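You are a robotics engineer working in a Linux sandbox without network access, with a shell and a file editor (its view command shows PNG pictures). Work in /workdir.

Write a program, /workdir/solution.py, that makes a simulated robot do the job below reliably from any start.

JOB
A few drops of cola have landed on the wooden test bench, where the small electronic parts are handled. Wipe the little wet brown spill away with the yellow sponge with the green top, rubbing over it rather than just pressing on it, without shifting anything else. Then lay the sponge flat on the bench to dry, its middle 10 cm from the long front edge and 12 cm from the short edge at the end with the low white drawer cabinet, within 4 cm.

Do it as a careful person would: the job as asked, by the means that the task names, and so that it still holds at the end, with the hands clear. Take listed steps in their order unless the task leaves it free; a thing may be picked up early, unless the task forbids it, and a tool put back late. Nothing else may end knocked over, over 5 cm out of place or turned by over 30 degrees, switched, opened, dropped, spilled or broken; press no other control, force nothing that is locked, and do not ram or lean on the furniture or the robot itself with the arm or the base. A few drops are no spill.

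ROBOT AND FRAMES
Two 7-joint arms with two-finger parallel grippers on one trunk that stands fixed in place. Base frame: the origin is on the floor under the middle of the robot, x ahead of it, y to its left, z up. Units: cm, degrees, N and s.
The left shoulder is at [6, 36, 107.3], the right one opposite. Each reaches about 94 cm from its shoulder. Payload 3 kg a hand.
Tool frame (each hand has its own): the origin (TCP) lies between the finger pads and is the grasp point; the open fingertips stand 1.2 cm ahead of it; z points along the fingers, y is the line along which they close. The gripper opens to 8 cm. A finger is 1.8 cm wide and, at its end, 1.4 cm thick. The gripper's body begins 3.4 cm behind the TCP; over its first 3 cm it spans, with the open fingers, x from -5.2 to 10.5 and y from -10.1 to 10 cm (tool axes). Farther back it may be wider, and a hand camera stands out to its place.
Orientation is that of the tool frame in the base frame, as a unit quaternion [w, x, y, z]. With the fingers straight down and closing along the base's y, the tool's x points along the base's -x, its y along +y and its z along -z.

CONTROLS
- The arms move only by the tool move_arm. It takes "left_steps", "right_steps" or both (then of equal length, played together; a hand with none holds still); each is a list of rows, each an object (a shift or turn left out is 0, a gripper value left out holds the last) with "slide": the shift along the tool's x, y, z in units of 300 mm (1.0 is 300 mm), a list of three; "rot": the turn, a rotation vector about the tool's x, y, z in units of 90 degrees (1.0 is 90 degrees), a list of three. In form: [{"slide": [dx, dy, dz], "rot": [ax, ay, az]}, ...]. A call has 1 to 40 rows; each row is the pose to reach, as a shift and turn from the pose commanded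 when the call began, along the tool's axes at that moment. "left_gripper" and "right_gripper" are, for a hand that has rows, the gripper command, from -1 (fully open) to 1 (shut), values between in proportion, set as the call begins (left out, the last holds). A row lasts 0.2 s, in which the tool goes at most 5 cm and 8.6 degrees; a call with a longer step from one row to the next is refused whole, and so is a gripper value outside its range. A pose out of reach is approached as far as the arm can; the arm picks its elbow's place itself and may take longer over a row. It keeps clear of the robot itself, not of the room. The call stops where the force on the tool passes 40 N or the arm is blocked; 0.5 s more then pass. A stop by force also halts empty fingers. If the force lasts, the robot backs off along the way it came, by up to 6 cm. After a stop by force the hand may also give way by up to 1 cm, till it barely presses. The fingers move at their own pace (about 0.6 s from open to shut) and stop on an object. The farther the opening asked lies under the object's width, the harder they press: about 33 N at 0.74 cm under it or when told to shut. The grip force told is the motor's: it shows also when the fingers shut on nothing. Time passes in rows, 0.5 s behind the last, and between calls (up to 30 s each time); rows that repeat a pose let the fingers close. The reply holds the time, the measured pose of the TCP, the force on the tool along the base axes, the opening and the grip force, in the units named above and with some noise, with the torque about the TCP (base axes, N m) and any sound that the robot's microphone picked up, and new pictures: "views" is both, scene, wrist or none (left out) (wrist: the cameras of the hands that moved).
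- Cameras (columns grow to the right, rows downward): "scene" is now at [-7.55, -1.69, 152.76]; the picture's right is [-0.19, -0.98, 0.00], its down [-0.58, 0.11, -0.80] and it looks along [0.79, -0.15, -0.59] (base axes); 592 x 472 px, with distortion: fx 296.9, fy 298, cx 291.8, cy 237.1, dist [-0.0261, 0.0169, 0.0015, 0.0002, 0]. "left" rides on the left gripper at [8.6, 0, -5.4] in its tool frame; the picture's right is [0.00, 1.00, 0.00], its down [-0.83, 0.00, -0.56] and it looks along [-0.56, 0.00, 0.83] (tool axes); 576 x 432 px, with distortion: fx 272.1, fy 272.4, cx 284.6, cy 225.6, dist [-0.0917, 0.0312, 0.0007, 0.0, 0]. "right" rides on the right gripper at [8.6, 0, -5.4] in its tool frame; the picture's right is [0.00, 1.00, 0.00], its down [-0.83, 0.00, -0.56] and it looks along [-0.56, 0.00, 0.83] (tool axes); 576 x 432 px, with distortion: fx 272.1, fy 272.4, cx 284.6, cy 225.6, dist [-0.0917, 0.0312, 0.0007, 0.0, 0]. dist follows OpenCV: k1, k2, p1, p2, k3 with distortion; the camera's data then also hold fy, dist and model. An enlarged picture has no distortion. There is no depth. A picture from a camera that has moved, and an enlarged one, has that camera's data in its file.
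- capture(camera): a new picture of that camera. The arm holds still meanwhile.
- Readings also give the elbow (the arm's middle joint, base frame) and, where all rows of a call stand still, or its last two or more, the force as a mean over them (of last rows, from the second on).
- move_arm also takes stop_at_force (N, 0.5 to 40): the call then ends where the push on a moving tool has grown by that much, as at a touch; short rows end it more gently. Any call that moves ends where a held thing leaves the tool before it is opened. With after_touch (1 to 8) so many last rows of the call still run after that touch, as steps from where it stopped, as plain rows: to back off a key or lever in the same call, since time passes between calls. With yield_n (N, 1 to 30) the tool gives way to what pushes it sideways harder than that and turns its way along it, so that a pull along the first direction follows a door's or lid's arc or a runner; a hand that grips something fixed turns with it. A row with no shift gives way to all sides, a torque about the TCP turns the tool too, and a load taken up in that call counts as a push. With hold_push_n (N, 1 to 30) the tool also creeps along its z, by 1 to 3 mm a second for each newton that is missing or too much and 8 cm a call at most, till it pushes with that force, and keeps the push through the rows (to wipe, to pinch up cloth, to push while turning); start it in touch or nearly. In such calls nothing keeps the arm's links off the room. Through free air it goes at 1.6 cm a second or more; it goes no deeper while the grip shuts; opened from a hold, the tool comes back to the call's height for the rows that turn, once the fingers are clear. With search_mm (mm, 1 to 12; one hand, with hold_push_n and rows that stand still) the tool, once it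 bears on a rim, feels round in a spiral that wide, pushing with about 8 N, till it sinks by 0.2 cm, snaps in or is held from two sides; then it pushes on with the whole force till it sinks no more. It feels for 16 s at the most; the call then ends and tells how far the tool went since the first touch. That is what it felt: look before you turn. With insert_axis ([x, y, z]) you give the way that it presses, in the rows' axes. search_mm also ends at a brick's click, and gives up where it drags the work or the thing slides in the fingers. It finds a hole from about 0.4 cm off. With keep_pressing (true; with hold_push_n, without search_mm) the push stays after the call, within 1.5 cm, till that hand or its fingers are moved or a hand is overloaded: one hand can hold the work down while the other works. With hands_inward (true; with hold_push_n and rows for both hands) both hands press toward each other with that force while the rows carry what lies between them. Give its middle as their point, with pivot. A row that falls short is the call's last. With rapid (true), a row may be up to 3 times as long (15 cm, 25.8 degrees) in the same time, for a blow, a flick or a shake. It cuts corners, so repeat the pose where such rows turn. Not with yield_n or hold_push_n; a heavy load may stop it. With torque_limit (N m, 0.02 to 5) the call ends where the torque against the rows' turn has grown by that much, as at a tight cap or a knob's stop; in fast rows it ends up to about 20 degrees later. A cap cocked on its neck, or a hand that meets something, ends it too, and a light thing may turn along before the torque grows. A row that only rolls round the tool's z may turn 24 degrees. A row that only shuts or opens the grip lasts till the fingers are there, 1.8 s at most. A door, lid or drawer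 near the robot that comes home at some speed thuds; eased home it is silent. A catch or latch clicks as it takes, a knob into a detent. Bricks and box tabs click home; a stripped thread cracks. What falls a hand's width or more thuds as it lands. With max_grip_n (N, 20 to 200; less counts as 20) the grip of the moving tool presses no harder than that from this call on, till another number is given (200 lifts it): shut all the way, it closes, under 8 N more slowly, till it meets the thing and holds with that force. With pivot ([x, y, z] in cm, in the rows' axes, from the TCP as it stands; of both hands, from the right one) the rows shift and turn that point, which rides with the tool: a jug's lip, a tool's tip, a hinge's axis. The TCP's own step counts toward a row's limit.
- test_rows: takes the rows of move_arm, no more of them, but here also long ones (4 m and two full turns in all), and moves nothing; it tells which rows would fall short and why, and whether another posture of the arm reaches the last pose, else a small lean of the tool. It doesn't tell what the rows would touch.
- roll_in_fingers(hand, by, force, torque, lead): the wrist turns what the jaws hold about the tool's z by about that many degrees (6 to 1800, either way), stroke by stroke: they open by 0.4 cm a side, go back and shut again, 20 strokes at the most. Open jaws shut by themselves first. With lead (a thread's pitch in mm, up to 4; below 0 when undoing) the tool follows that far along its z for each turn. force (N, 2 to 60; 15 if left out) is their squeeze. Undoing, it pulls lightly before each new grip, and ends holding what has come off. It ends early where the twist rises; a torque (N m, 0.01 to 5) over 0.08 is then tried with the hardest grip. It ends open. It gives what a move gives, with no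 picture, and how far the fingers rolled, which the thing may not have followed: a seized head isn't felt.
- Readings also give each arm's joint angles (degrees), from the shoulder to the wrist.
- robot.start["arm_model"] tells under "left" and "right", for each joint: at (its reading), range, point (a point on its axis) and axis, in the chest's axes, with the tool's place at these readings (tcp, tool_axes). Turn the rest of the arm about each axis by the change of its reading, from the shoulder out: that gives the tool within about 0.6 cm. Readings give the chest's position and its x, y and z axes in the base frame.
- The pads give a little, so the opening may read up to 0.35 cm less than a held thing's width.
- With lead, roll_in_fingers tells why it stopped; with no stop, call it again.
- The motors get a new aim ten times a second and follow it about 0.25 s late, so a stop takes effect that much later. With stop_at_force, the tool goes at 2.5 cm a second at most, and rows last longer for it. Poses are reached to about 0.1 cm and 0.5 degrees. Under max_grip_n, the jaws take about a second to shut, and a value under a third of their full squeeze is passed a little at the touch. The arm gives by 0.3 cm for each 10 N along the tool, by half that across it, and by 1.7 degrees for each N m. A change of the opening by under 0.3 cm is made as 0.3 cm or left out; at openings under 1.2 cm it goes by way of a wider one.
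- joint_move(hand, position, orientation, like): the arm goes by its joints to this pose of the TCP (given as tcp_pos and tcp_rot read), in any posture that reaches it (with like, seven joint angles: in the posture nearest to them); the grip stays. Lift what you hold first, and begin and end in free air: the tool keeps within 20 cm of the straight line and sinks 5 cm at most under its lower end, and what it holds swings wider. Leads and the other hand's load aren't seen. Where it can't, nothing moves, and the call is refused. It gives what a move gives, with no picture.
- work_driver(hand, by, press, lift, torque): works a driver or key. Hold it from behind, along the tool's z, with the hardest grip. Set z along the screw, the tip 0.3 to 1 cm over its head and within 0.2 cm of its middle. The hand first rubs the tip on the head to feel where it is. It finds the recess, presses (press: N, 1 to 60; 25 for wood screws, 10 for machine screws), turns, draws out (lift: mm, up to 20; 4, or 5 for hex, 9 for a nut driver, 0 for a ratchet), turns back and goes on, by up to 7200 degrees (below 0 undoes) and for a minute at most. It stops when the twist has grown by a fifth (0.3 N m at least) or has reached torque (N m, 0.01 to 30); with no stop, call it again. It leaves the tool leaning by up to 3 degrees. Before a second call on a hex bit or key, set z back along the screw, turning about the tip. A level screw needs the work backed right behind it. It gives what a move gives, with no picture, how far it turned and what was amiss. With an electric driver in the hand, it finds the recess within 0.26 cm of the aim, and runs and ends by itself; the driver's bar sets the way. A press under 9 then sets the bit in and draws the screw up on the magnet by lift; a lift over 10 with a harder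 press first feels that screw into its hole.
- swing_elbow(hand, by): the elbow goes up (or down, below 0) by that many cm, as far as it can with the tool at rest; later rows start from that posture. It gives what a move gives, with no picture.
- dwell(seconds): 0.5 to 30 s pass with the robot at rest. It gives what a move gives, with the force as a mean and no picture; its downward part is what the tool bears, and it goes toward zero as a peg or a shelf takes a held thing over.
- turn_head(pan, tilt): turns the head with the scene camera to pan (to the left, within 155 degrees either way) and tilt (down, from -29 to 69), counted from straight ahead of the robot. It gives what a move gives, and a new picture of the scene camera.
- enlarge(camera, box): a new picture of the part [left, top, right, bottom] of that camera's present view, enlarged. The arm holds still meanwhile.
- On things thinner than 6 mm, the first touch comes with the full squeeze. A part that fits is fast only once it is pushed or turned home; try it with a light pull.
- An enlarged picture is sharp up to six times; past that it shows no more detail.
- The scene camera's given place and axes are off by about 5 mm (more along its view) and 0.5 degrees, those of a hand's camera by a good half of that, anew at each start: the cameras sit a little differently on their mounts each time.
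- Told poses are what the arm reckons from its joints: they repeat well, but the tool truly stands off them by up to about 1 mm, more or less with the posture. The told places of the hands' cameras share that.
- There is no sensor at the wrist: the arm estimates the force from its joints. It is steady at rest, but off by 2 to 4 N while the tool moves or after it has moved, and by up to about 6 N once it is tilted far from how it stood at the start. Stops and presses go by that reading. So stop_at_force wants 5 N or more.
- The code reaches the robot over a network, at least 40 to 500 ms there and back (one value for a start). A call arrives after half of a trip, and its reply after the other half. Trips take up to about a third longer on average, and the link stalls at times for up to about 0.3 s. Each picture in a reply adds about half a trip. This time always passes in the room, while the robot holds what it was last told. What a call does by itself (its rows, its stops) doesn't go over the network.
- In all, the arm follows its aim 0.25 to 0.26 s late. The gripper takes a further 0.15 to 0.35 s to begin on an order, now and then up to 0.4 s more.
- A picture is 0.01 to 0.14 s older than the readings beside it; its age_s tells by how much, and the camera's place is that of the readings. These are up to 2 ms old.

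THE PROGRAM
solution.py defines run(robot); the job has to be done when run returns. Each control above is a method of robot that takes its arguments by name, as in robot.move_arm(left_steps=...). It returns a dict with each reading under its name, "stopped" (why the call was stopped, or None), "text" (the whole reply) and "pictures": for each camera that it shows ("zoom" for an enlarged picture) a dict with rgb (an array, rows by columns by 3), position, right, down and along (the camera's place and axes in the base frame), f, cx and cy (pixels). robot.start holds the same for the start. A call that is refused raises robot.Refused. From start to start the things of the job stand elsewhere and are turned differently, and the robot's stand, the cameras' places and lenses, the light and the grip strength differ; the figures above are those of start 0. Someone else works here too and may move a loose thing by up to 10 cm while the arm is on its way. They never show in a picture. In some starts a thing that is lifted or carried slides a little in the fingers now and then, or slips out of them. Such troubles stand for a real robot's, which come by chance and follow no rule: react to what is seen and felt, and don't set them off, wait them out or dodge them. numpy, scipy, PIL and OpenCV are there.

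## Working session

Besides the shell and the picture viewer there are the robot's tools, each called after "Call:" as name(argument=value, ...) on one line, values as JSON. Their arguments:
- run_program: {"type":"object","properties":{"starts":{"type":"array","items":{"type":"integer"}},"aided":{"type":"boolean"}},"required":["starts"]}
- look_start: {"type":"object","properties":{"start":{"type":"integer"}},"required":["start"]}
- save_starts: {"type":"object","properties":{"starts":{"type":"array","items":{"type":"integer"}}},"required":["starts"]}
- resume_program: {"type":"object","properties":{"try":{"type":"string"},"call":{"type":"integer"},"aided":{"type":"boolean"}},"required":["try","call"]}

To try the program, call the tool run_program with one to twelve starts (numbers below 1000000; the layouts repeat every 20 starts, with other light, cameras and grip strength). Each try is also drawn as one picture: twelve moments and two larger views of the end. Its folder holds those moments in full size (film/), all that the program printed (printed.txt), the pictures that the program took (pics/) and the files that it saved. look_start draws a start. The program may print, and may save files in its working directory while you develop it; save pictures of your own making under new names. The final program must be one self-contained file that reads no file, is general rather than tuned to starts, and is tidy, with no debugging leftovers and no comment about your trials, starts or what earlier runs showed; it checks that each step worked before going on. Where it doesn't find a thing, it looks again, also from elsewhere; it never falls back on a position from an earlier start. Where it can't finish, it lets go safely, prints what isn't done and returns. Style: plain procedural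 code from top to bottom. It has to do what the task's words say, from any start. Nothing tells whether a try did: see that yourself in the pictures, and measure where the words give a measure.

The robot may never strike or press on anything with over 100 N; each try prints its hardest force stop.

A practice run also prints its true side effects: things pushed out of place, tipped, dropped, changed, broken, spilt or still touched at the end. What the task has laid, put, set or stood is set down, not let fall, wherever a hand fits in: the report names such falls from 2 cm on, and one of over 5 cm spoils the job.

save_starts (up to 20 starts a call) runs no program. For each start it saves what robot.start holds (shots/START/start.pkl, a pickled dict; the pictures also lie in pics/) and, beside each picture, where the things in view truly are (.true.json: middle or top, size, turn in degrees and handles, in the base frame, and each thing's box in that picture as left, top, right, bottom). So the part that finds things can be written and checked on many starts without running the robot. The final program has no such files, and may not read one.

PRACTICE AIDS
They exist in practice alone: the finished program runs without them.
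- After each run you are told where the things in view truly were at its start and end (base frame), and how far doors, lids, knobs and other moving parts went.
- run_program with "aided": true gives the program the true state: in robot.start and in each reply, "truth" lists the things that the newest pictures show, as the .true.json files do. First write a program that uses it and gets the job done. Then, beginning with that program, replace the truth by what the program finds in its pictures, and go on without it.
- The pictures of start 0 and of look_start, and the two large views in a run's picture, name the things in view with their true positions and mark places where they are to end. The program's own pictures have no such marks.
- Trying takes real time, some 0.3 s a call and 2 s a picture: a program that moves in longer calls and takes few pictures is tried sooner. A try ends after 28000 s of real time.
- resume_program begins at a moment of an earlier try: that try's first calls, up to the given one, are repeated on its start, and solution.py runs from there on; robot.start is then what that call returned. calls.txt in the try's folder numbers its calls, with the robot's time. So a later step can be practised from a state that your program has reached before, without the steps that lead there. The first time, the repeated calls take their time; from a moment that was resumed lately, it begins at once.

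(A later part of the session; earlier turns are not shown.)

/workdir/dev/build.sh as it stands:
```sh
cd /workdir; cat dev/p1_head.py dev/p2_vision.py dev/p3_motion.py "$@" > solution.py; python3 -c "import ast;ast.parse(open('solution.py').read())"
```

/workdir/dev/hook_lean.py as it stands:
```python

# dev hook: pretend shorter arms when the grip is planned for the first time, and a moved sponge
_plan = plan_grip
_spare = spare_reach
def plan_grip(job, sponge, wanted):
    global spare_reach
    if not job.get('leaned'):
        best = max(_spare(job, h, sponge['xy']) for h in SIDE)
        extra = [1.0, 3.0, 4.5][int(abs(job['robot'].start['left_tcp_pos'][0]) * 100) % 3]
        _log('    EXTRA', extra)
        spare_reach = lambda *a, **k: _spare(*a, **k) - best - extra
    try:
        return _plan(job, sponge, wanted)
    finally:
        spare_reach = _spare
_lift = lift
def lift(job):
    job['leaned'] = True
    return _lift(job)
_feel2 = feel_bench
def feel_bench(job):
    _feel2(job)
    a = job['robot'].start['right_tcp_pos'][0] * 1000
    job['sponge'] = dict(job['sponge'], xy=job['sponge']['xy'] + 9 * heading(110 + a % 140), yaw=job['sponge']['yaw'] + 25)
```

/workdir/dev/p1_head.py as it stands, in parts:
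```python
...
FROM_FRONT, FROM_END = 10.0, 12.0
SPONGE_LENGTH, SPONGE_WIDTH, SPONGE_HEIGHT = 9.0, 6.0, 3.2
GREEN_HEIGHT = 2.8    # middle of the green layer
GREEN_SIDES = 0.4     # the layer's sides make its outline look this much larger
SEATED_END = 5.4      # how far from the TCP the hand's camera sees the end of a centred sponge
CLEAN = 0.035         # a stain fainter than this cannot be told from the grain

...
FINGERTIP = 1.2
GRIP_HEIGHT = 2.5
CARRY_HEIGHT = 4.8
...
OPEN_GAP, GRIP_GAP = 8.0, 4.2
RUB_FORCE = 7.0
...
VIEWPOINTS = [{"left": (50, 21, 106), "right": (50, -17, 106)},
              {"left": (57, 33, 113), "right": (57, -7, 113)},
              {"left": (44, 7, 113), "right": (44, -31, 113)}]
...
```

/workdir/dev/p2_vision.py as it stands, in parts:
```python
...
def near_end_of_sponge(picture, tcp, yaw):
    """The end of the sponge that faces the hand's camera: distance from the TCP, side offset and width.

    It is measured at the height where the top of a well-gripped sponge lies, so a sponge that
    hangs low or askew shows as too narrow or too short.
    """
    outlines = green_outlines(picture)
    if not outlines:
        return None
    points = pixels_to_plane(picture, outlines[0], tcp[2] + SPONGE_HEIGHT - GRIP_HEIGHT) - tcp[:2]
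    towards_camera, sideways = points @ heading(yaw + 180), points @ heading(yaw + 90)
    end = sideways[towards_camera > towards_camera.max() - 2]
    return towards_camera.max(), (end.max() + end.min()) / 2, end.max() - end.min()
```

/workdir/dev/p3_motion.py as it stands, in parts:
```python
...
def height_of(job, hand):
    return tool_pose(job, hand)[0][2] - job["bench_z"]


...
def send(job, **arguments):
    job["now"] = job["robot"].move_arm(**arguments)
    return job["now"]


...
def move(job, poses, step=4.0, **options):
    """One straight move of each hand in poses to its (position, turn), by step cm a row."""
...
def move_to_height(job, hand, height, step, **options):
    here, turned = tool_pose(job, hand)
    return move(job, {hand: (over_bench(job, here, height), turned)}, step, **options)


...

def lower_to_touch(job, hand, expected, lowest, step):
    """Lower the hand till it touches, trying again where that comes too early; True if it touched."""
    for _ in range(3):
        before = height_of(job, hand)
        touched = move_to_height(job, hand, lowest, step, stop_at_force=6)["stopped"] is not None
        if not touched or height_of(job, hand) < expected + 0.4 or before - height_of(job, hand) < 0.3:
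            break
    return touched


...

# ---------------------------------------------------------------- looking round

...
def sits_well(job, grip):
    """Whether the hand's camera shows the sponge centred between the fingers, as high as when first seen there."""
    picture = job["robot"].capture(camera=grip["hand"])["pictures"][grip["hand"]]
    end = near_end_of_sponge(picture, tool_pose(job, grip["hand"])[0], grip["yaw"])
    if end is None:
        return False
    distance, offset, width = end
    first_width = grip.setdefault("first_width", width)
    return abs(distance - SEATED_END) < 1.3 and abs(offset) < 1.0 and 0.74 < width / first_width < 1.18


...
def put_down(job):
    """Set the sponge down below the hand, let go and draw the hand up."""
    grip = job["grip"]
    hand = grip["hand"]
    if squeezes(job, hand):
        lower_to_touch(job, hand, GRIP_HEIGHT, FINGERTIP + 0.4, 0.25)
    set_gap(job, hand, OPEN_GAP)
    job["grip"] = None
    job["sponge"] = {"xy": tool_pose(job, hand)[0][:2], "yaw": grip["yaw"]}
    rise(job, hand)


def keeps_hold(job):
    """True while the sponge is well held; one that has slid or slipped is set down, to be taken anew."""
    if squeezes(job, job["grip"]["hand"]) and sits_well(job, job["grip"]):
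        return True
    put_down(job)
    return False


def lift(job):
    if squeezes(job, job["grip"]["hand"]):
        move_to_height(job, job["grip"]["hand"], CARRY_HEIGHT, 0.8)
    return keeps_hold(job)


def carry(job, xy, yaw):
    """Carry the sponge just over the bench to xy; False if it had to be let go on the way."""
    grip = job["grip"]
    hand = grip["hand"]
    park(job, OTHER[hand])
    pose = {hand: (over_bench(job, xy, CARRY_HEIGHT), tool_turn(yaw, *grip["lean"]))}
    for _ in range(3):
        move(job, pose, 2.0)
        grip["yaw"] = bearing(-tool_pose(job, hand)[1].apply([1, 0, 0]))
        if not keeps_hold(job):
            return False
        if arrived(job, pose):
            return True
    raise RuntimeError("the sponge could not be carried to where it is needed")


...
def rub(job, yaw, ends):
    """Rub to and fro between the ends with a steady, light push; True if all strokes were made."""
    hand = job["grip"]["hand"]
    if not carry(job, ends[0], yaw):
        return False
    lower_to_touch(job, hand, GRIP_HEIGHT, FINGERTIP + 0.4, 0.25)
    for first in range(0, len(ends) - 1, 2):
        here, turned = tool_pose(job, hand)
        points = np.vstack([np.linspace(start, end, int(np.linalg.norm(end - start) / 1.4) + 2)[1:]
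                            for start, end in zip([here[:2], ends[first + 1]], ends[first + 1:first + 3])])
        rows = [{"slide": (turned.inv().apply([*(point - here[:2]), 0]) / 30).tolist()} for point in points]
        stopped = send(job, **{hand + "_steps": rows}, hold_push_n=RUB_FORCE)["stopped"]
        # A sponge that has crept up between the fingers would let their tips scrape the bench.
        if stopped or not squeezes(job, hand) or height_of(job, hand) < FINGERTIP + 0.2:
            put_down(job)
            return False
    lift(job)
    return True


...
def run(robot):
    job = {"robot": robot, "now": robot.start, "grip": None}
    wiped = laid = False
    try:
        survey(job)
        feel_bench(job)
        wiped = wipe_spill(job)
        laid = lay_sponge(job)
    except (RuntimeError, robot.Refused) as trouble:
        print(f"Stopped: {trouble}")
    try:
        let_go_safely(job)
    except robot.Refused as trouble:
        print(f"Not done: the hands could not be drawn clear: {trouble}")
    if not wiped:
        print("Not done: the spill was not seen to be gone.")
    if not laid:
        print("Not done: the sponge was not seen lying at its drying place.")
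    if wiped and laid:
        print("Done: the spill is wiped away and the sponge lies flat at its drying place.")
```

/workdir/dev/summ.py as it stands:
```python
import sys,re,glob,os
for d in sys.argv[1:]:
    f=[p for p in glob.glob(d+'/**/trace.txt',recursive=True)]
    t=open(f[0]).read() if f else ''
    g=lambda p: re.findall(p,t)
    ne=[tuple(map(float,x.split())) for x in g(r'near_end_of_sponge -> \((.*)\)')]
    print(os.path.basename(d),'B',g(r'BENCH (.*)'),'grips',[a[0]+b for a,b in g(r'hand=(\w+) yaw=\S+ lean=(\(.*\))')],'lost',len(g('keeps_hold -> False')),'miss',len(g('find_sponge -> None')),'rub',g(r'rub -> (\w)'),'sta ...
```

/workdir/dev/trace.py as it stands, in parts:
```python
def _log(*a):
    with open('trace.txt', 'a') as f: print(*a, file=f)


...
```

```bash
cd /workdir && python3 - <<'EOF'
p='dev/p1_head.py'; s=open(p).read()
s=s.replace('''GREEN_HEIGHT = 2.8    # middle of the green layer
''','''GREEN_HEIGHT = 2.8    # middle of the green layer
GREEN_BOTTOM = 2.3    # where the green layer meets the yellow foam
''')
s=s.replace('''SEATED_END = 5.4      # how far from the TCP the hand's camera sees the end of a centred sponge
''','')
s=s.replace("SPONGE_LENGTH, SPONGE_WIDTH, SPONGE_HEIGHT = 9.0, 6.0, 3.2","SPONGE_LENGTH, SPONGE_WIDTH = 9.0, 6.0")
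open(p,'w').write(s)

p='dev/p2_vision.py'; s=open(p).read()
s=s.replace('''    It is measured at the height where the top of a well-gripped sponge lies, so a sponge that
    hangs low or askew shows as too narrow or too short.
''','''    It is measured at the height where the green layer of a well-gripped sponge begins, so a sponge
    that hangs low or askew shows as too narrow or too short.
''')
s=s.replace("tcp[2] + SPONGE_HEIGHT - GRIP_HEIGHT","tcp[2] + GREEN_BOTTOM - GRIP_HEIGHT")
open(p,'w').write(s)

p='dev/p3_motion.py'; s=open(p).read()
s=s.replace("return abs(distance - SEATED_END) < 1.3 and abs(offset) < 1.0 and 0.74 < width / first_width < 1.18",
            "return abs(distance - SPONGE_LENGTH / 2) < 1.6 and abs(offset) < 1.2 and 0.74 < width / first_width < 1.2")
old=s[s.index('def lower_to_touch'):s.index('# ---------------------------------------------------------------- looking round')]
new='''def slip_alarm(reply):
    """Whether a move ended on a suspected slip; the soft sponge also sets that off while it is still held."""
    return "left the tool" in (reply["stopped"] or "")


def lower_to_touch(job, hand, expected, lowest, step):
    """Lower the hand till it touches, trying again where that comes too early; True if it touched."""
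    for _ in range(5):
        before = height_of(job, hand)
        reply = move_to_height(job, hand, lowest, step, stop_at_force=6)
        if not reply["stopped"]:
            return False
        if not slip_alarm(reply) and (height_of(job, hand) < expected + 0.4 or before - height_of(job, hand) < 0.3):
            break
    return True


def set_gap(job, hand, gap):
    """Bring the fingers to that opening; True if they got there."""
    for _ in range(4):
        send(job, **{hand + "_steps": [{"slide": [0, 0, 0]}] * 4, hand + "_gripper": 1 - 2 * gap / OPEN_GAP})
        if abs(job["now"][hand + "_finger_gap"] - gap) < 0.5:
            return True
    return False


def squeezes(job, hand):
    return job["now"][hand + "_gripper_force"] > 2.5 and job["now"][hand + "_finger_gap"] > GRIP_GAP - 1.5


'''
s=s.replace(old,new)
s=s.replace('''    set_gap(job, hand, OPEN_GAP)
    job["grip"] = None
''','''    if not set_gap(job, hand, OPEN_GAP):
        raise RuntimeError("the fingers did not open")
    job["grip"] = None
''')
old=s[s.index('def lift(job)'):s.index('def carry')]
new='''def lift(job):
    """Lift the sponge just clear of the bench, and see that it has come along."""
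    hand = job["grip"]["hand"]
    for _ in range(3):
        if squeezes(job, hand) and height_of(job, hand) < CARRY_HEIGHT - 0.8:
            move_to_height(job, hand, CARRY_HEIGHT, 0.8)
    keeps_hold(job)


'''
s=s.replace(old,new)
s=s.replace('''    for _ in range(3):
        move(job, pose, 2.0)
''','''    for _ in range(6):
        move(job, pose, 2.0)
''')
s=s.replace('''        stopped = send(job, **{hand + "_steps": rows}, hold_push_n=RUB_FORCE)["stopped"]
        # A sponge that has crept up between the fingers would let their tips scrape the bench.
        if stopped or not squeezes(job, hand) or height_of(job, hand) < FINGERTIP + 0.2:
''','''        reply = send(job, **{hand + "_steps": rows}, hold_push_n=RUB_FORCE)
        in_trouble = reply["stopped"] and not (slip_alarm(reply) and sits_well(job, job["grip"]))
        # A sponge that has crept up between the fingers would let their tips scrape the bench.
        if in_trouble or not squeezes(job, hand) or height_of(job, hand) < FINGERTIP + 0.2:
''')
s=s.replace("    except robot.Refused as trouble:\n        print(f\"Not done: the hands","    except (RuntimeError, robot.Refused) as trouble:\n        print(f\"Not done: the hands")
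open(p,'w').write(s)
EOF
grep -n "SPONGE_HEIGHT\|SEATED" dev/p*.py; sh dev/build.sh dev/trace.py dev/hook_lean.py
```

```text
(no output)
```

Call:
run_program(starts=[24,36,30,25], aided=true)

```text
start 24: the program ran to its end; ended at 128 s after 59 calls; force stops 0; side effects: none; picture: runs/009_start24/film.png
truly, at the start (base frame, cm): sponge middle [74.1, -2.4, 77.6]; copy button middle [87.4, 42.9, 79.9], slid to -0.0 (shut 0.0, open 0.2)
truly, at the end (base frame, cm): sponge middle [67.6, -7.7, 77.6]
truly, parts that move: copy button slides from 0 (shut) to 2 (open) mm: -0 at the start, -0 to -0 on the way, -0 at the end; cell test button slides from 0 (shut) to 2 (open) mm: -0 at the start, -0 to -0 on the way, -0 at the end; backup drive power switch turns from -12 (shut) to 12 (open) degrees: -12 at the start, -12 to -12 on the way, -12 at the end; charger drain button slides from 0 (shut) to 2 (open) mm: -0 at the start, -0 to -0 on the way, -0 at the end; erase button slides from 0 (shut) to 2 (open) mm: -0 at the start, -0 to -0 on the way, -0 at the end; stop button slides from 0 (shut) to 2 (open) mm: -0 at the start, -0 to -0 on the way, -0 at the end; record button slides from 0 (shut) to 2 (open) mm: -0 at the start, -0 to -0 on the way, -0 at the end; recorder power switch turns from -12 (shut) to 12 (open) degrees: -12 at the start, -12 to -12 on the way, -12 at the end
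Done: the spill is wiped away and the sponge lies flat at its drying place.

start 36: the program ran to its end; ended at 147 s after 72 calls; force stops 0; side effects: none; picture: runs/009_start36/film.png
truly, at the start (base frame, cm): sponge middle [77.3, -8.4, 77.6]; copy button middle [87.4, 37.9, 79.9], slid to -0.0 (shut 0.0, open 0.2); cell tester cradle spring contact middle [90.7, 27.0, 79.0], slid to -0.0 (shut 0.0, open 0.5); green AA cell middle [89.0, 16.5, 76.7], turned -76.0 degrees; cell test button middle [92.0, 23.6, 78.5], slid to -0.0 (shut 0.0, open 0.2); card backup drive middle [89.5, 37.5, 77.8], turned -101.0 degrees; backup drive power switch middle [89.6, 40.8, 80.0], turned to -12.0 degrees (shut -12.0, open 12.0); blue AA cell middle [88.0, 9.2, 76.7], turned -55.0 degrees; red memory card middle [91.3, 37.1, 79.5], turned -101.0 degrees; cell tester middle [93.5, 25.5, 77.6], turned -80.0 degrees; white AA cell middle [93.5, 12.5, 76.7], turned -112.0 degrees
truly, at the end (base frame, cm): sponge middle [67.4, -13.2, 77.6]; test bench top [93.5, 50.0, 76.0], turned -90.0 degrees
truly, parts that move: copy button slides from 0 (shut) to 2 (open) mm: -0 at the start, -0 to -0 on the way, -0 at the end; cell tester cradle spring contact slides from 0 (shut) to 5 (open) mm: -0 at the start, -0 to -0 on the way, -0 at the end; cell test button slides from 0 (shut) to 2 (open) mm: -0 at the start, -0 to -0 on the way, -0 at the end; backup drive power switch turns from -12 (shut) to 12 (open) degrees: -12 at the start, -12 to -12 on the way, -12 at the end; charger drain button slides from 0 (shut) to 2 (open) mm: -0 at the start, -0 to -0 on the way, -0 at the end; stop button slides from 0 (shut) to 2 (open) mm: -0 at the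 start, -0 to -0 on the way, -0 at the end; record button slides from 0 (shut) to 2 (open) mm: -0 at the start, -0 to -0 on the way, -0 at the end; recorder power switch turns from -12 (shut) to 12 (open) degrees: -12 at the start, -12 to -12 on the way, -12 at the end
Done: the spill is wiped away and the sponge lies flat at its drying place.

start 30: the program ran to its end; ended at 136 s after 71 calls; force stops 0; side effects: none; picture: runs/009_start30/film.png
truly, at the start (base frame, cm): sponge middle [79.6, -12.7, 77.6]; copy button middle [87.4, 32.9, 79.9], slid to -0.0 (shut 0.0, open 0.2); backup drive power switch middle [89.6, 35.8, 80.0], turned to -12.0 degrees (shut -12.0, open 12.0); card backup drive middle [89.5, 32.5, 77.8], turned -101.0 degrees; red memory card middle [91.3, 32.2, 79.5], turned -101.0 degrees; cell test button middle [92.0, 18.6, 78.5], slid to -0.0 (shut 0.0, open 0.2); green AA cell middle [89.0, 11.5, 76.7], turned -76.0 degrees; cell tester middle [93.5, 20.5, 77.6], turned -80.0 degrees; record button middle [88.6, 47.9, 80.5], slid to -0.0 (shut 0.0, open 0.2)
truly, at the end (base frame, cm): sponge middle [66.9, -17.6, 77.6]; test bench top [93.5, 45.0, 76.0], turned -90.0 degrees
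truly, parts that move: copy button slides from 0 (shut) to 2 (open) mm: -0 at the start, -0 to -0 on the way, -0 at the end; backup drive power switch turns from -12 (shut) to 12 (open) degrees: -12 at the start, -12 to -12 on the way, -12 at the end; cell test button slides from 0 (shut) to 2 (open) mm: -0 at the start, -0 to -0 on the way, -0 at the end; record button slides from 0 (shut) to 2 (open) mm: -0 at the start, -0 to -0 on the way, -0 at the end; charger drain button slides from 0 (shut) to 2 (open) mm: -0 at the start, -0 to -0 on the way, -0 at the end; cell tester cradle spring contact slides from 0 (shut) to 5 (open) mm: -0 at the start, -0 to -0 on the way, -0 at the end; erase button slides from 0 (shut) to 2 (open) mm: -0 at the start, -0 to -0 on the way, -0 at the end; stop button slides from 0 (shut) to 2 (open) mm: -0 at the start, -0 to -0 on the way, -0 at the end
Done: the spill is wiped away and the sponge lies flat at its drying place.

start 25: the program ran to its end; ended at 135 s after 71 calls; force stops 0; side effects: none; picture: runs/009_start25/film.png
truly, at the start (base frame, cm): sponge middle [77.5, -12.8, 77.6]; copy button middle [87.4, 32.9, 79.9], slid to -0.0 (shut 0.0, open 0.2); clear adapter pack middle [91.5, -7.5, 76.8], turned -99.0 degrees; cell tester cradle spring contact middle [90.7, 22.0, 79.0], slid to -0.0 (shut 0.0, open 0.5); green AA cell middle [89.0, 11.5, 76.7], turned -76.0 degrees; card backup drive middle [89.5, 32.5, 77.8], turned -101.0 degrees; cell test button middle [92.0, 18.6, 78.5], slid to -0.0 (shut 0.0, open 0.2); blue AA cell middle [88.0, 4.2, 76.7], turned -55.0 degrees; backup drive power switch middle [89.6, 35.8, 80.0], turned to -12.0 degrees (shut -12.0, open 12.0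)
truly, at the end (base frame, cm): sponge middle [67.1, -17.6, 77.6]; test bench top [93.5, 45.0, 76.0], turned -90.0 degrees
truly, parts that move: copy button slides from 0 (shut) to 2 (open) mm: -0 at the start, -0 to -0 on the way, -0 at the end; cell tester cradle spring contact slides from 0 (shut) to 5 (open) mm: -0 at the start, -0 to -0 on the way, -0 at the end; cell test button slides from 0 (shut) to 2 (open) mm: -0 at the start, -0 to -0 on the way, -0 at the end; backup drive power switch turns from -12 (shut) to 12 (open) degrees: -12 at the start, -12 to -12 on the way, -12 at the end; charger drain button slides from 0 (shut) to 2 (open) mm: -0 at the start, -0 to -0 on the way, -0 at the end; left charger bay spring contact slides from 0 (shut) to 5 (open) mm: -0 at the start, -0 to -0 on the way, -0 at the end; right charger bay spring contact slides from 0 (shut) to 5 (open) mm: -0 at the start, -0 to -0 on the way, -0 at the end; erase button slides from 0 (shut) to 2 (open) mm: -0 at the start, -0 to -0 on the way, -0 at the end
Done: the spill is wiped away and the sponge lies flat at its drying place.
```

```bash
cd /workdir && python3 dev/summ.py runs/009_*; for s in 24 36 30 25; do grep near_end $(find runs/009_start$s -name trace.txt) | tr '\n' ' ' | sed 's/near_end_of_sponge ->//g; s/  */ /g'; echo; done
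```

```text
009_start24 B ['76.09 76.05 GOAL [67.6  -7.54]'] grips ['r(-8 0)', 'r(-8 0)', 'l(0 0)'] lost 0 miss 0 rub ['T'] stain ['0.017'] end (4.341, 5.301) w (6.585, 7.685) q4 66.9 Done:
009_start25 B ['75.78 76.01 GOAL [ 66.82 -17.63]'] grips ['r(-16 0)', 'r(-16 6)', 'l(0 0)', 'r(0 0)'] lost 0 miss 0 rub ['T'] stain ['0.018'] end (4.467, 5.271) w (6.298, 7.668) q4 69.1 Done:
009_start30 B ['76.11 76.06 GOAL [ 66.84 -17.53]'] grips ['r(0 6)', 'r(-16 0)', 'l(0 0)', 'r(0 0)'] lost 0 miss 0 rub ['T'] stain ['0.017'] end (4.45, 5.366) w (6.239, 7.32) q4 66.0 Done:
009_start36 B ['75.36 76.06 GOAL [ 67.23 -13.16]'] grips ['l(-16 0)', 'r(-16 6)', 'l(0 0)', 'r(0 0)'] lost 0 miss 0 rub ['T'] stain ['0.021'] end (4.593, 5.439) w (6.421, 7.701) q4 77.5 Done:
 (4.761 0.09 7.204) (5.268 0.293 6.61) (5.301 0.285 6.585) (4.536 -0.012 7.234) (4.931 0.23 6.732) (4.994 0.241 6.638) (4.88 0.089 6.695) (4.341 0.237 7.685) (4.5 0.219 7.316) (4.628 0.212 7.18) (4.64 0.155 7.186) 
 (4.636 0.148 7.701) (5.423 0.092 6.677) (5.439 0.132 6.718) (4.593 -0.128 6.874) (4.918 -0.014 6.468) (4.93 0.002 6.428) (4.955 -0.116 6.456) (4.765 -0.023 6.718) (4.718 -0.019 6.646) (4.731 -0.109 6.644) (4.632 -0.007 6.939) (5.002 -0.137 6.421) (4.98 -0.133 6.426) 
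 (4.679 0.01 7.32) (5.29 -0.255 6.46) (5.366 -0.176 6.267) (4.575 0.055 6.826) (4.978 -0.113 6.239) (4.867 -0.2 6.324) (4.888 -0.263 6.244) (4.762 -0.279 6.668) (4.783 -0.244 6.573) (4.868 -0.243 6.509) (4.45 0.021 6.946) (4.832 -0.188 6.447) (4.855 -0.251 6.437) 
 (4.467 0.23 7.668) (5.177 0.127 6.629) (5.271 0.107 6.564) (4.666 0.025 7.364) (4.983 0.26 6.93) (5.081 0.246 6.825) (5.105 0.245 6.768) (4.86 0.347 7.416) (4.897 0.291 7.257) (4.867 0.213 7.216) (4.525 -0.015 6.906) (4.995 -0.02 6.298) (4.973 -0.008 6.335) 
```

View /workdir/runs/009_start36/film.png

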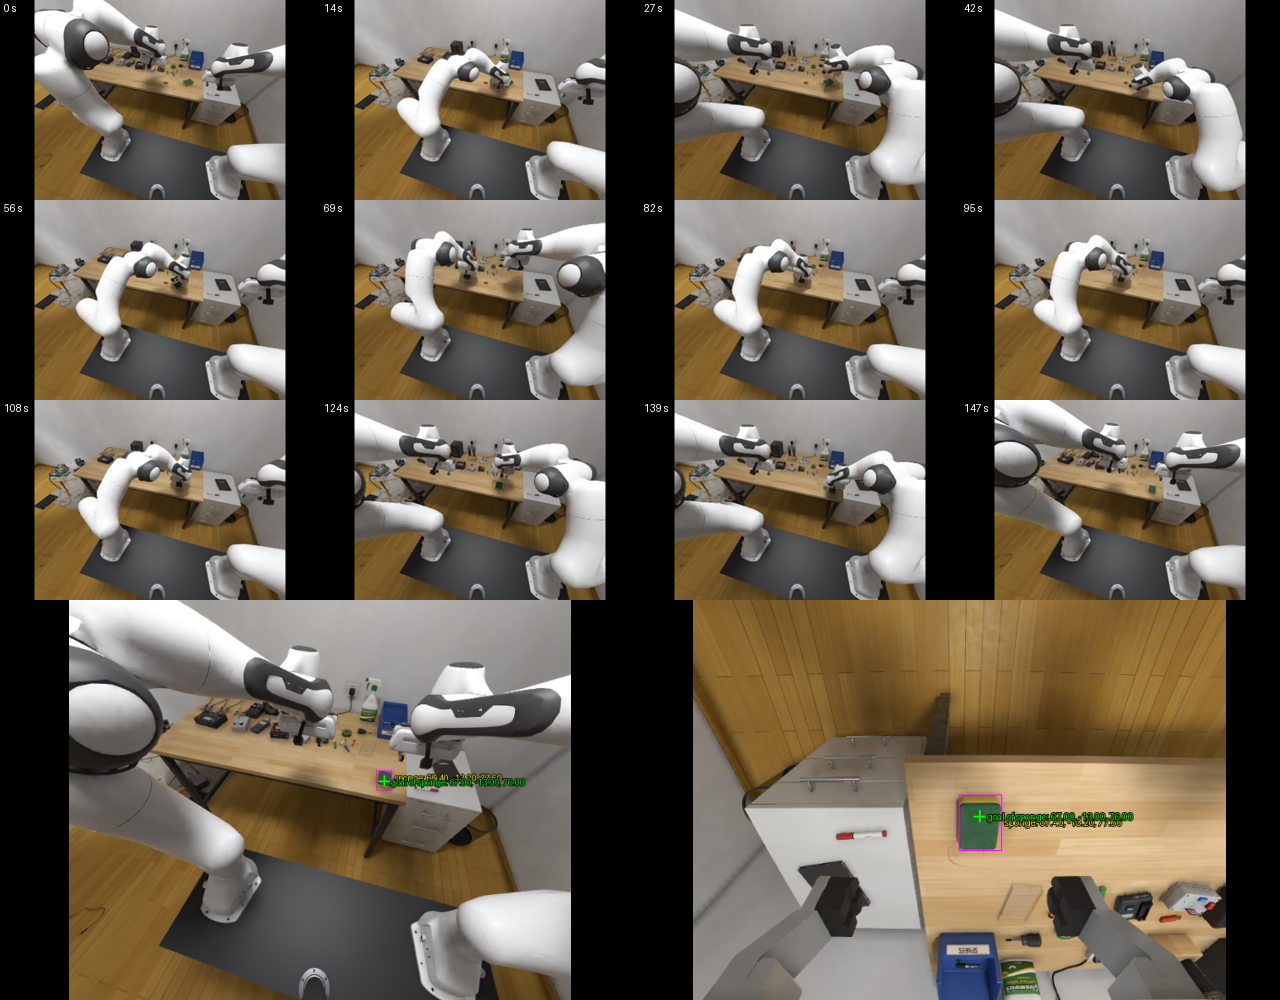

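```bash
cd /workdir && cat > dev/hook_view.py <<'EOF'

# dev hook: blank the pictures of the first one or two viewpoints
_look = look_from
def look_from(job, viewpoint):
    pics = _look(job, viewpoint)
    n = 1 + int(abs(job['robot'].start['left_tcp_pos'][0]) * 100) % 2
    k = VIEWPOINTS.index(viewpoint)
    _log('    VIEW', k, 'blank' if k < n else '')
    if k < n:
        pics = [dict(p, rgb=np.zeros_like(p['rgb'])) for p in pics]
    return pics
EOF
sh dev/build.sh dev/trace.py dev/hook_view.py
```

```text
(no output)
```

Call:
run_program(starts=[20,23,29,38,34], aided=true)

```text
start 20: the program ran to its end; ended at 94 s after 42 calls; force stops 0; side effects: none; picture: runs/010_start20/film.png
truly, at the start (base frame, cm): sponge middle [67.6, -4.9, 77.6]; cell tester cradle spring contact middle [80.7, 27.0, 79.0], slid to -0.0 (shut 0.0, open 0.5); copy button middle [77.4, 37.9, 79.9], slid to -0.0 (shut 0.0, open 0.2); cell test button middle [82.0, 23.6, 78.5], slid to -0.0 (shut 0.0, open 0.2); green AA cell middle [79.0, 16.5, 76.7], turned -76.0 degrees; red memory card middle [81.3, 37.1, 79.5], turned -101.0 degrees; card backup drive middle [79.5, 37.5, 77.8], turned -101.0 degrees; blue AA cell middle [78.0, 9.2, 76.7], turned -55.0 degrees; backup drive power switch middle [79.6, 40.8, 80.0], turned to -12.0 degrees (shut -12.0, open 12.0); cell tester middle [83.5, 25.5, 77.6], turned -80.0 degrees; white AA cell middle [83.5, 12.5, 76.7], turned -112.0 degrees; erase button middle [79.4, 47.7, 80.5], slid to -0.0 (shut 0.0, open 0.2); orange AA cell middle [84.5, 6.5, 76.7], turned -95.0 degrees; stop button middle [79.0, 50.3, 80.5], slid to -0.0 (shut 0.0, open 0.2); record button middle [78.7, 52.9, 80.5], slid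 to -0.0 (shut 0.0, open 0.2); clear adapter pack middle [81.5, -2.5, 76.8], turned -99.0 degrees
truly, at the end (base frame, cm): sponge middle [56.9, -13.4, 77.6]; test bench top [83.5, 50.0, 76.0], turned -90.0 degrees; copy button middle [77.4, 37.9, 79.9], slid to -0.0 (shut 0.0, open 0.2); backup drive power switch middle [79.6, 40.8, 80.0], turned to -12.0 degrees (shut -12.0, open 12.0); red memory card middle [81.3, 37.1, 79.5], turned -101.0 degrees; card backup drive middle [79.5, 37.5, 77.8], turned -101.0 degrees; erase button middle [79.4, 47.7, 80.5], slid to -0.0 (shut 0.0, open 0.2); stop button middle [79.0, 50.3, 80.5], slid to -0.0 (shut 0.0, open 0.2); cell test button middle [82.0, 23.6, 78.5], slid to -0.0 (shut 0.0, open 0.2); record button middle [78.7, 52.9, 80.5], slid to -0.0 (shut 0.0, open 0.2); clear adapter pack middle [81.5, -2.5, 76.8], turned -99.0 degrees; recorder power switch middle [78.3, 55.6, 80.6], turned to -12.0 degrees (shut -12.0, open 12.0)
truly, parts that move: cell tester cradle spring contact slides from 0 (shut) to 5 (open) mm: -0 at the start, -0 to -0 on the way, -0 at the end; copy button slides from 0 (shut) to 2 (open) mm: -0 at the start, -0 to -0 on the way, -0 at the end; cell test button slides from 0 (shut) to 2 (open) mm: -0 at the start, -0 to -0 on the way, -0 at the end; backup drive power switch turns from -12 (shut) to 12 (open) degrees: -12 at the start, -12 to -12 on the way, -12 at the end; erase button slides from 0 (shut) to 2 (open) mm: -0 at the start, -0 to -0 on the way, -0 at the end; stop button slides from 0 (shut) to 2 (open) mm: -0 at the start, -0 to -0 on the way, -0 at the end; record button slides from 0 (shut) to 2 (open) mm: -0 at the start, -0 to -0 on the way, -0 at the end; recorder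 power switch turns from -12 (shut) to 12 (open) degrees: -12 at the start, -12 to -12 on the way, -12 at the end
Done: the spill is wiped away and the sponge lies flat at its drying place.

start 23: the program ran to its end; ended at 98 s after 42 calls; force stops 0; side effects: none; picture: runs/010_start23/film.png
truly, at the start (base frame, cm): sponge middle [64.5, -5.8, 77.6]; cell tester cradle spring contact middle [80.7, 32.0, 79.0], slid to -0.0 (shut 0.0, open 0.5); green AA cell middle [79.0, 21.5, 76.7], turned -76.0 degrees; cell test button middle [82.0, 28.6, 78.5], slid to -0.0 (shut 0.0, open 0.2); copy button middle [77.4, 42.9, 79.9], slid to -0.0 (shut 0.0, open 0.2); blue AA cell middle [78.0, 14.2, 76.7], turned -55.0 degrees; cell tester middle [83.5, 30.5, 77.6], turned -80.0 degrees; red memory card middle [81.3, 42.1, 79.5], turned -101.0 degrees; card backup drive middle [79.5, 42.5, 77.8], turned -101.0 degrees; backup drive power switch middle [79.6, 45.8, 80.0], turned to -12.0 degrees (shut -12.0, open 12.0); white AA cell middle [83.5, 17.5, 76.7], turned -112.0 degrees; orange AA cell middle [84.5, 11.5, 76.7], turned -95.0 degrees; erase button middle [79.4, 52.7, 80.5], slid to -0.0 (shut 0.0, open 0.2); stop button middle [79.0, 55.3, 80.5], slid to -0.0 (shut 0.0, open 0.2); clear adapter pack middle [81.5, 2.5, 76.8], turned -99.0 degrees; insulating tape middle [93.0, 17.0, 76.9], turned -90.0 degrees
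truly, at the end (base frame, cm): sponge middle [57.0, -7.7, 77.6]; test bench top [83.5, 55.0, 76.0], turned -90.0 degrees; copy button middle [77.4, 42.9, 79.9], slid to -0.0 (shut 0.0, open 0.2); backup drive power switch middle [79.6, 45.8, 80.0], turned to -12.0 degrees (shut -12.0, open 12.0); red memory card middle [81.3, 42.1, 79.5], turned -101.0 degrees; card backup drive middle [79.5, 42.5, 77.8], turned -101.0 degrees; cell test button middle [82.0, 28.6, 78.5], slid to -0.0 (shut 0.0, open 0.2); green AA cell middle [79.0, 21.5, 76.7], turned -76.0 degrees; erase button middle [79.4, 52.7, 80.5], slid to -0.0 (shut 0.0, open 0.2); cell tester middle [83.5, 30.5, 77.6], turned -80.0 degrees
truly, parts that move: cell tester cradle spring contact slides from 0 (shut) to 5 (open) mm: -0 at the start, -0 to -0 on the way, -0 at the end; cell test button slides from 0 (shut) to 2 (open) mm: -0 at the start, -0 to -0 on the way, -0 at the end; copy button slides from 0 (shut) to 2 (open) mm: -0 at the start, -0 to -0 on the way, -0 at the end; backup drive power switch turns from -12 (shut) to 12 (open) degrees: -12 at the start, -12 to -12 on the way, -12 at the end; erase button slides from 0 (shut) to 2 (open) mm: -0 at the start, -0 to -0 on the way, -0 at the end; stop button slides from 0 (shut) to 2 (open) mm: -0 at the start, -0 to -0 on the way, -0 at the end; charger drain button slides from 0 (shut) to 2 (open) mm: -0 at the start, -0 to -0 on the way, -0 at the end; record button slides from 0 (shut) to 2 (open) mm: -0 at the start, -0 to -0 on the way, -0 at the end
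Done: the spill is wiped away and the sponge lies flat at its drying place.

start 29: the program ran to its end; ended at 135 s after 59 calls; force stops 0; side effects: none; picture: runs/010_start29/film.png
truly, at the start (base frame, cm): sponge middle [71.9, -16.5, 77.6]; green AA cell middle [84.0, 11.5, 76.7], turned -76.0 degrees; blue AA cell middle [83.0, 4.2, 76.7], turned -55.0 degrees; copy button middle [82.4, 32.9, 79.9], slid to -0.0 (shut 0.0, open 0.2); cell test button middle [87.0, 18.6, 78.5], slid to -0.0 (shut 0.0, open 0.2); cell tester middle [88.5, 20.5, 77.6], turned -80.0 degrees; card backup drive middle [84.5, 32.5, 77.8], turned -101.0 degrees; red memory card middle [86.3, 32.1, 79.5], turned -101.0 degrees; backup drive power switch middle [84.6, 35.8, 80.0], turned to -12.0 degrees (shut -12.0, open 12.0); white AA cell middle [88.5, 7.5, 76.7], turned -112.0 degrees; orange AA cell middle [89.5, 1.5, 76.7], turned -95.0 degrees; erase button middle [84.4, 42.7, 80.5], slid to -0.0 (shut 0.0, open 0.2); clear adapter pack middle [86.5, -7.5, 76.8], turned -99.0 degrees
truly, at the end (base frame, cm): sponge middle [61.3, -17.6, 77.6]; test bench top [88.5, 45.0, 76.0], turned -90.0 degrees
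truly, parts that move: copy button slides from 0 (shut) to 2 (open) mm: -0 at the start, -0 to -0 on the way, -0 at the end; cell test button slides from 0 (shut) to 2 (open) mm: -0 at the start, -0 to -0 on the way, -0 at the end; backup drive power switch turns from -12 (shut) to 12 (open) degrees: -12 at the start, -12 to -12 on the way, -12 at the end; erase button slides from 0 (shut) to 2 (open) mm: -0 at the start, -0 to -0 on the way, -0 at the end; stop button slides from 0 (shut) to 2 (open) mm: -0 at the start, -0 to -0 on the way, -0 at the end; record button slides from 0 (shut) to 2 (open) mm: -0 at the start, -0 to -0 on the way, -0 at the end; charger drain button slides from 0 (shut) to 2 (open) mm: -0 at the start, -0 to -0 on the way, -0 at the end; recorder power switch turns from -12 (shut) to 12 (open) degrees: -12 at the start, -12 to -12 on the way, -12 at the end
Done: the spill is wiped away and the sponge lies flat at its drying place.

start 38: the program ran to its end; ended at 143 s after 72 calls; force stops 0; side effects: none; picture: runs/010_start38/film.png
truly, at the start (base frame, cm): sponge middle [74.6, -12.7, 77.6]; blue AA cell middle [88.0, 4.2, 76.7], turned -55.0 degrees; green AA cell middle [89.0, 11.5, 76.7], turned -76.0 degrees
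truly, at the end (base frame, cm): sponge middle [66.8, -17.9, 77.6]; test bench top [93.5, 45.0, 76.0], turned -90.0 degrees
truly, parts that move: cell test button slides from 0 (shut) to 2 (open) mm: -0 at the start, -0 to -0 on the way, -0 at the end; copy button slides from 0 (shut) to 2 (open) mm: -0 at the start, -0 to -0 on the way, -0 at the end; backup drive power switch turns from -12 (shut) to 12 (open) degrees: -12 at the start, -12 to -12 on the way, -12 at the end; charger drain button slides from 0 (shut) to 2 (open) mm: -0 at the start, -0 to -0 on the way, -0 at the end; cell tester cradle spring contact slides from 0 (shut) to 5 (open) mm: -0 at the start, -0 to -0 on the way, -0 at the end; erase button slides from 0 (shut) to 2 (open) mm: -0 at the start, -0 to -0 on the way, -0 at the end; stop button slides from 0 (shut) to 2 (open) mm: -0 at the start, -0 to -0 on the way, -0 at the end; record button slides from 0 (shut) to 2 (open) mm: -0 at the start, -0 to -0 on the way, -0 at the end
Done: the spill is wiped away and the sponge lies flat at its drying place.

start 34: the program ran to its end; ended at 114 s after 45 calls; force stops 0; side effects: none; picture: runs/010_start34/film.png
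truly, at the start (base frame, cm): sponge middle [66.2, -10.0, 77.6]; green AA cell middle [79.0, 11.5, 76.7], turned -76.0 degrees; blue AA cell middle [78.0, 4.2, 76.7], turned -55.0 degrees; cell tester cradle spring contact middle [80.7, 22.0, 79.0], slid to -0.0 (shut 0.0, open 0.5); cell test button middle [82.0, 18.6, 78.5], slid to -0.0 (shut 0.0, open 0.2); copy button middle [77.4, 32.9, 79.9], slid to -0.0 (shut 0.0, open 0.2); white AA cell middle [83.5, 7.5, 76.7], turned -112.0 degrees; cell tester middle [83.5, 20.5, 77.6], turned -80.0 degrees; card backup drive middle [79.5, 32.5, 77.8], turned -101.0 degrees; backup drive power switch middle [79.6, 35.8, 80.0], turned to -12.0 degrees (shut -12.0, open 12.0); orange AA cell middle [84.5, 1.5, 76.7], turned -95.0 degrees; clear adapter pack middle [81.5, -7.5, 76.8], turned -99.0 degrees; erase button middle [79.4, 42.7, 80.5], slid to -0.0 (shut 0.0, open 0.2)
truly, at the end (base frame, cm): sponge middle [56.2, -17.8, 77.6]
truly, parts that move: cell tester cradle spring contact slides from 0 (shut) to 5 (open) mm: -0 at the start, -0 to -0 on the way, -0 at the end; cell test button slides from 0 (shut) to 2 (open) mm: -0 at the start, -0 to -0 on the way, -0 at the end; copy button slides from 0 (shut) to 2 (open) mm: -0 at the start, -0 to -0 on the way, -0 at the end; backup drive power switch turns from -12 (shut) to 12 (open) degrees: -12 at the start, -12 to -12 on the way, -12 at the end; erase button slides from 0 (shut) to 2 (open) mm: -0 at the start, -0 to -0 on the way, -0 at the end; stop button slides from 0 (shut) to 2 (open) mm: -0 at the start, -0 to -0 on the way, -0 at the end; record button slides from 0 (shut) to 2 (open) mm: -0 at the start, -0 to -0 on the way, -0 at the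 end; recorder power switch turns from -12 (shut) to 12 (open) degrees: -12 at the start, -12 to -12 on the way, -12 at the end
Done: the spill is wiped away and the sponge lies flat at its drying place.
```

```bash
cd /workdir && python3 dev/summ.py runs/010_*; for s in 20 23 29 38 34; do grep -h "VIEW\|find_corner\|find_spill" $(find runs/010_start$s -name trace.txt) | tr '\n' ' ' | sed 's/find_//g; s/  */ /g' | cut -c1-520; echo; done
```

```text
010_start20 B ['76.07 76.03 GOAL [ 57.21 -13.39]'] grips ['l(0 0)'] lost 0 miss 1 rub ['T'] stain ['0.022'] end (4.623, 5.021) w (7.032, 7.632) q4 74.2 Done:
010_start23 B ['76.3 76.01 GOAL [57.21 -7.63]'] grips ['l(0 0)'] lost 0 miss 1 rub ['T'] stain ['0.022'] end (4.687, 5.169) w (7.442, 8.104) q4 83.2 Done:
010_start29 B ['76.27 76.0 GOAL [ 61.62 -17.51]'] grips ['r(0 0)', 'l(0 0)'] lost 0 miss 2 rub ['T'] stain ['0.013'] end (4.432, 5.085) w (5.74, 8.583) q4 60.4 Done:
010_start34 B ['76.35 76.0 GOAL [ 56.62 -17.78]'] grips ['l(0 0)'] lost 0 miss 2 rub ['T'] stain ['0.019'] end (4.683, 5.286) w (7.648, 8.292) q4 65.8 Done:
010_start38 B ['76.35 76.12 GOAL [ 66.82 -17.85]'] grips ['r(0 0)', 'l(0 0)', 'r(0 0)'] lost 0 miss 1 rub ['T'] stain ['0.017'] end (4.593, 5.122) w (6.914, 7.982) q4 70.8 Done:
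 VIEW 0 blank VIEW 1 corner -> None corner -> None corner -> None corner -> {xy=[47.21, -25.39] yaw=0.013 support=49.} spill -> None spill -> None spill -> map20@[61.9 14.4] spill -> map20@[61.9 14.3] spill -> map21@[62.1 14.5] VIEW 0 blank VIEW 1 

 VIEW 0 blank VIEW 1 corner -> None corner -> None corner -> None corner -> {xy=[47.21, -19.64] yaw=0.016 support=48.} spill -> None spill -> None spill -> map20@[61.6 19.7] spill -> map20@[61.8 19.3] spill -> map20@[61.9 19.5] VIEW 0 blank VIEW 1 

 VIEW 0 blank VIEW 1 blank VIEW 2 corner -> None corner -> None corner -> None corner -> None corner -> {xy=[51.62, -29.97] yaw=0.016 support=34.4} corner -> {xy=[51.66, -29.54] yaw=0.216 support=47.2} spill -> None spill -> None spill -> None spill -> None spill -> map20@[66.5 9.6] spill -> map19@[65.9 8.7] spill -> map19@[66.8 9.7] VIEW 0 blank VIEW 1 blank VIEW 2 

 VIEW 0 blank VIEW 1 corner -> None corner -> None corner -> None corner -> {xy=[56.85, -29.87] yaw=0.134 support=47.6} spill -> None spill -> None spill -> map20@[71.9 9.6] spill -> map20@[71.7 9.6] spill -> map20@[71.8 9.6] VIEW 0 blank VIEW 1 

 VIEW 0 blank VIEW 1 blank VIEW 2 corner -> None corner -> None corner -> None corner -> None corner -> {xy=[47.51, -29.8] yaw=0.536 support=42.2} corner -> {xy=[46.65, -29.8] yaw=0.13 support=44.8} spill -> None spill -> None spill -> None spill -> None spill -> map20@[62.1 10. ] spill -> map20@[61.5 9.8] spill -> map21@[61.7 9.9] VIEW 0 blank VIEW 1 blank VIEW 2 
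```

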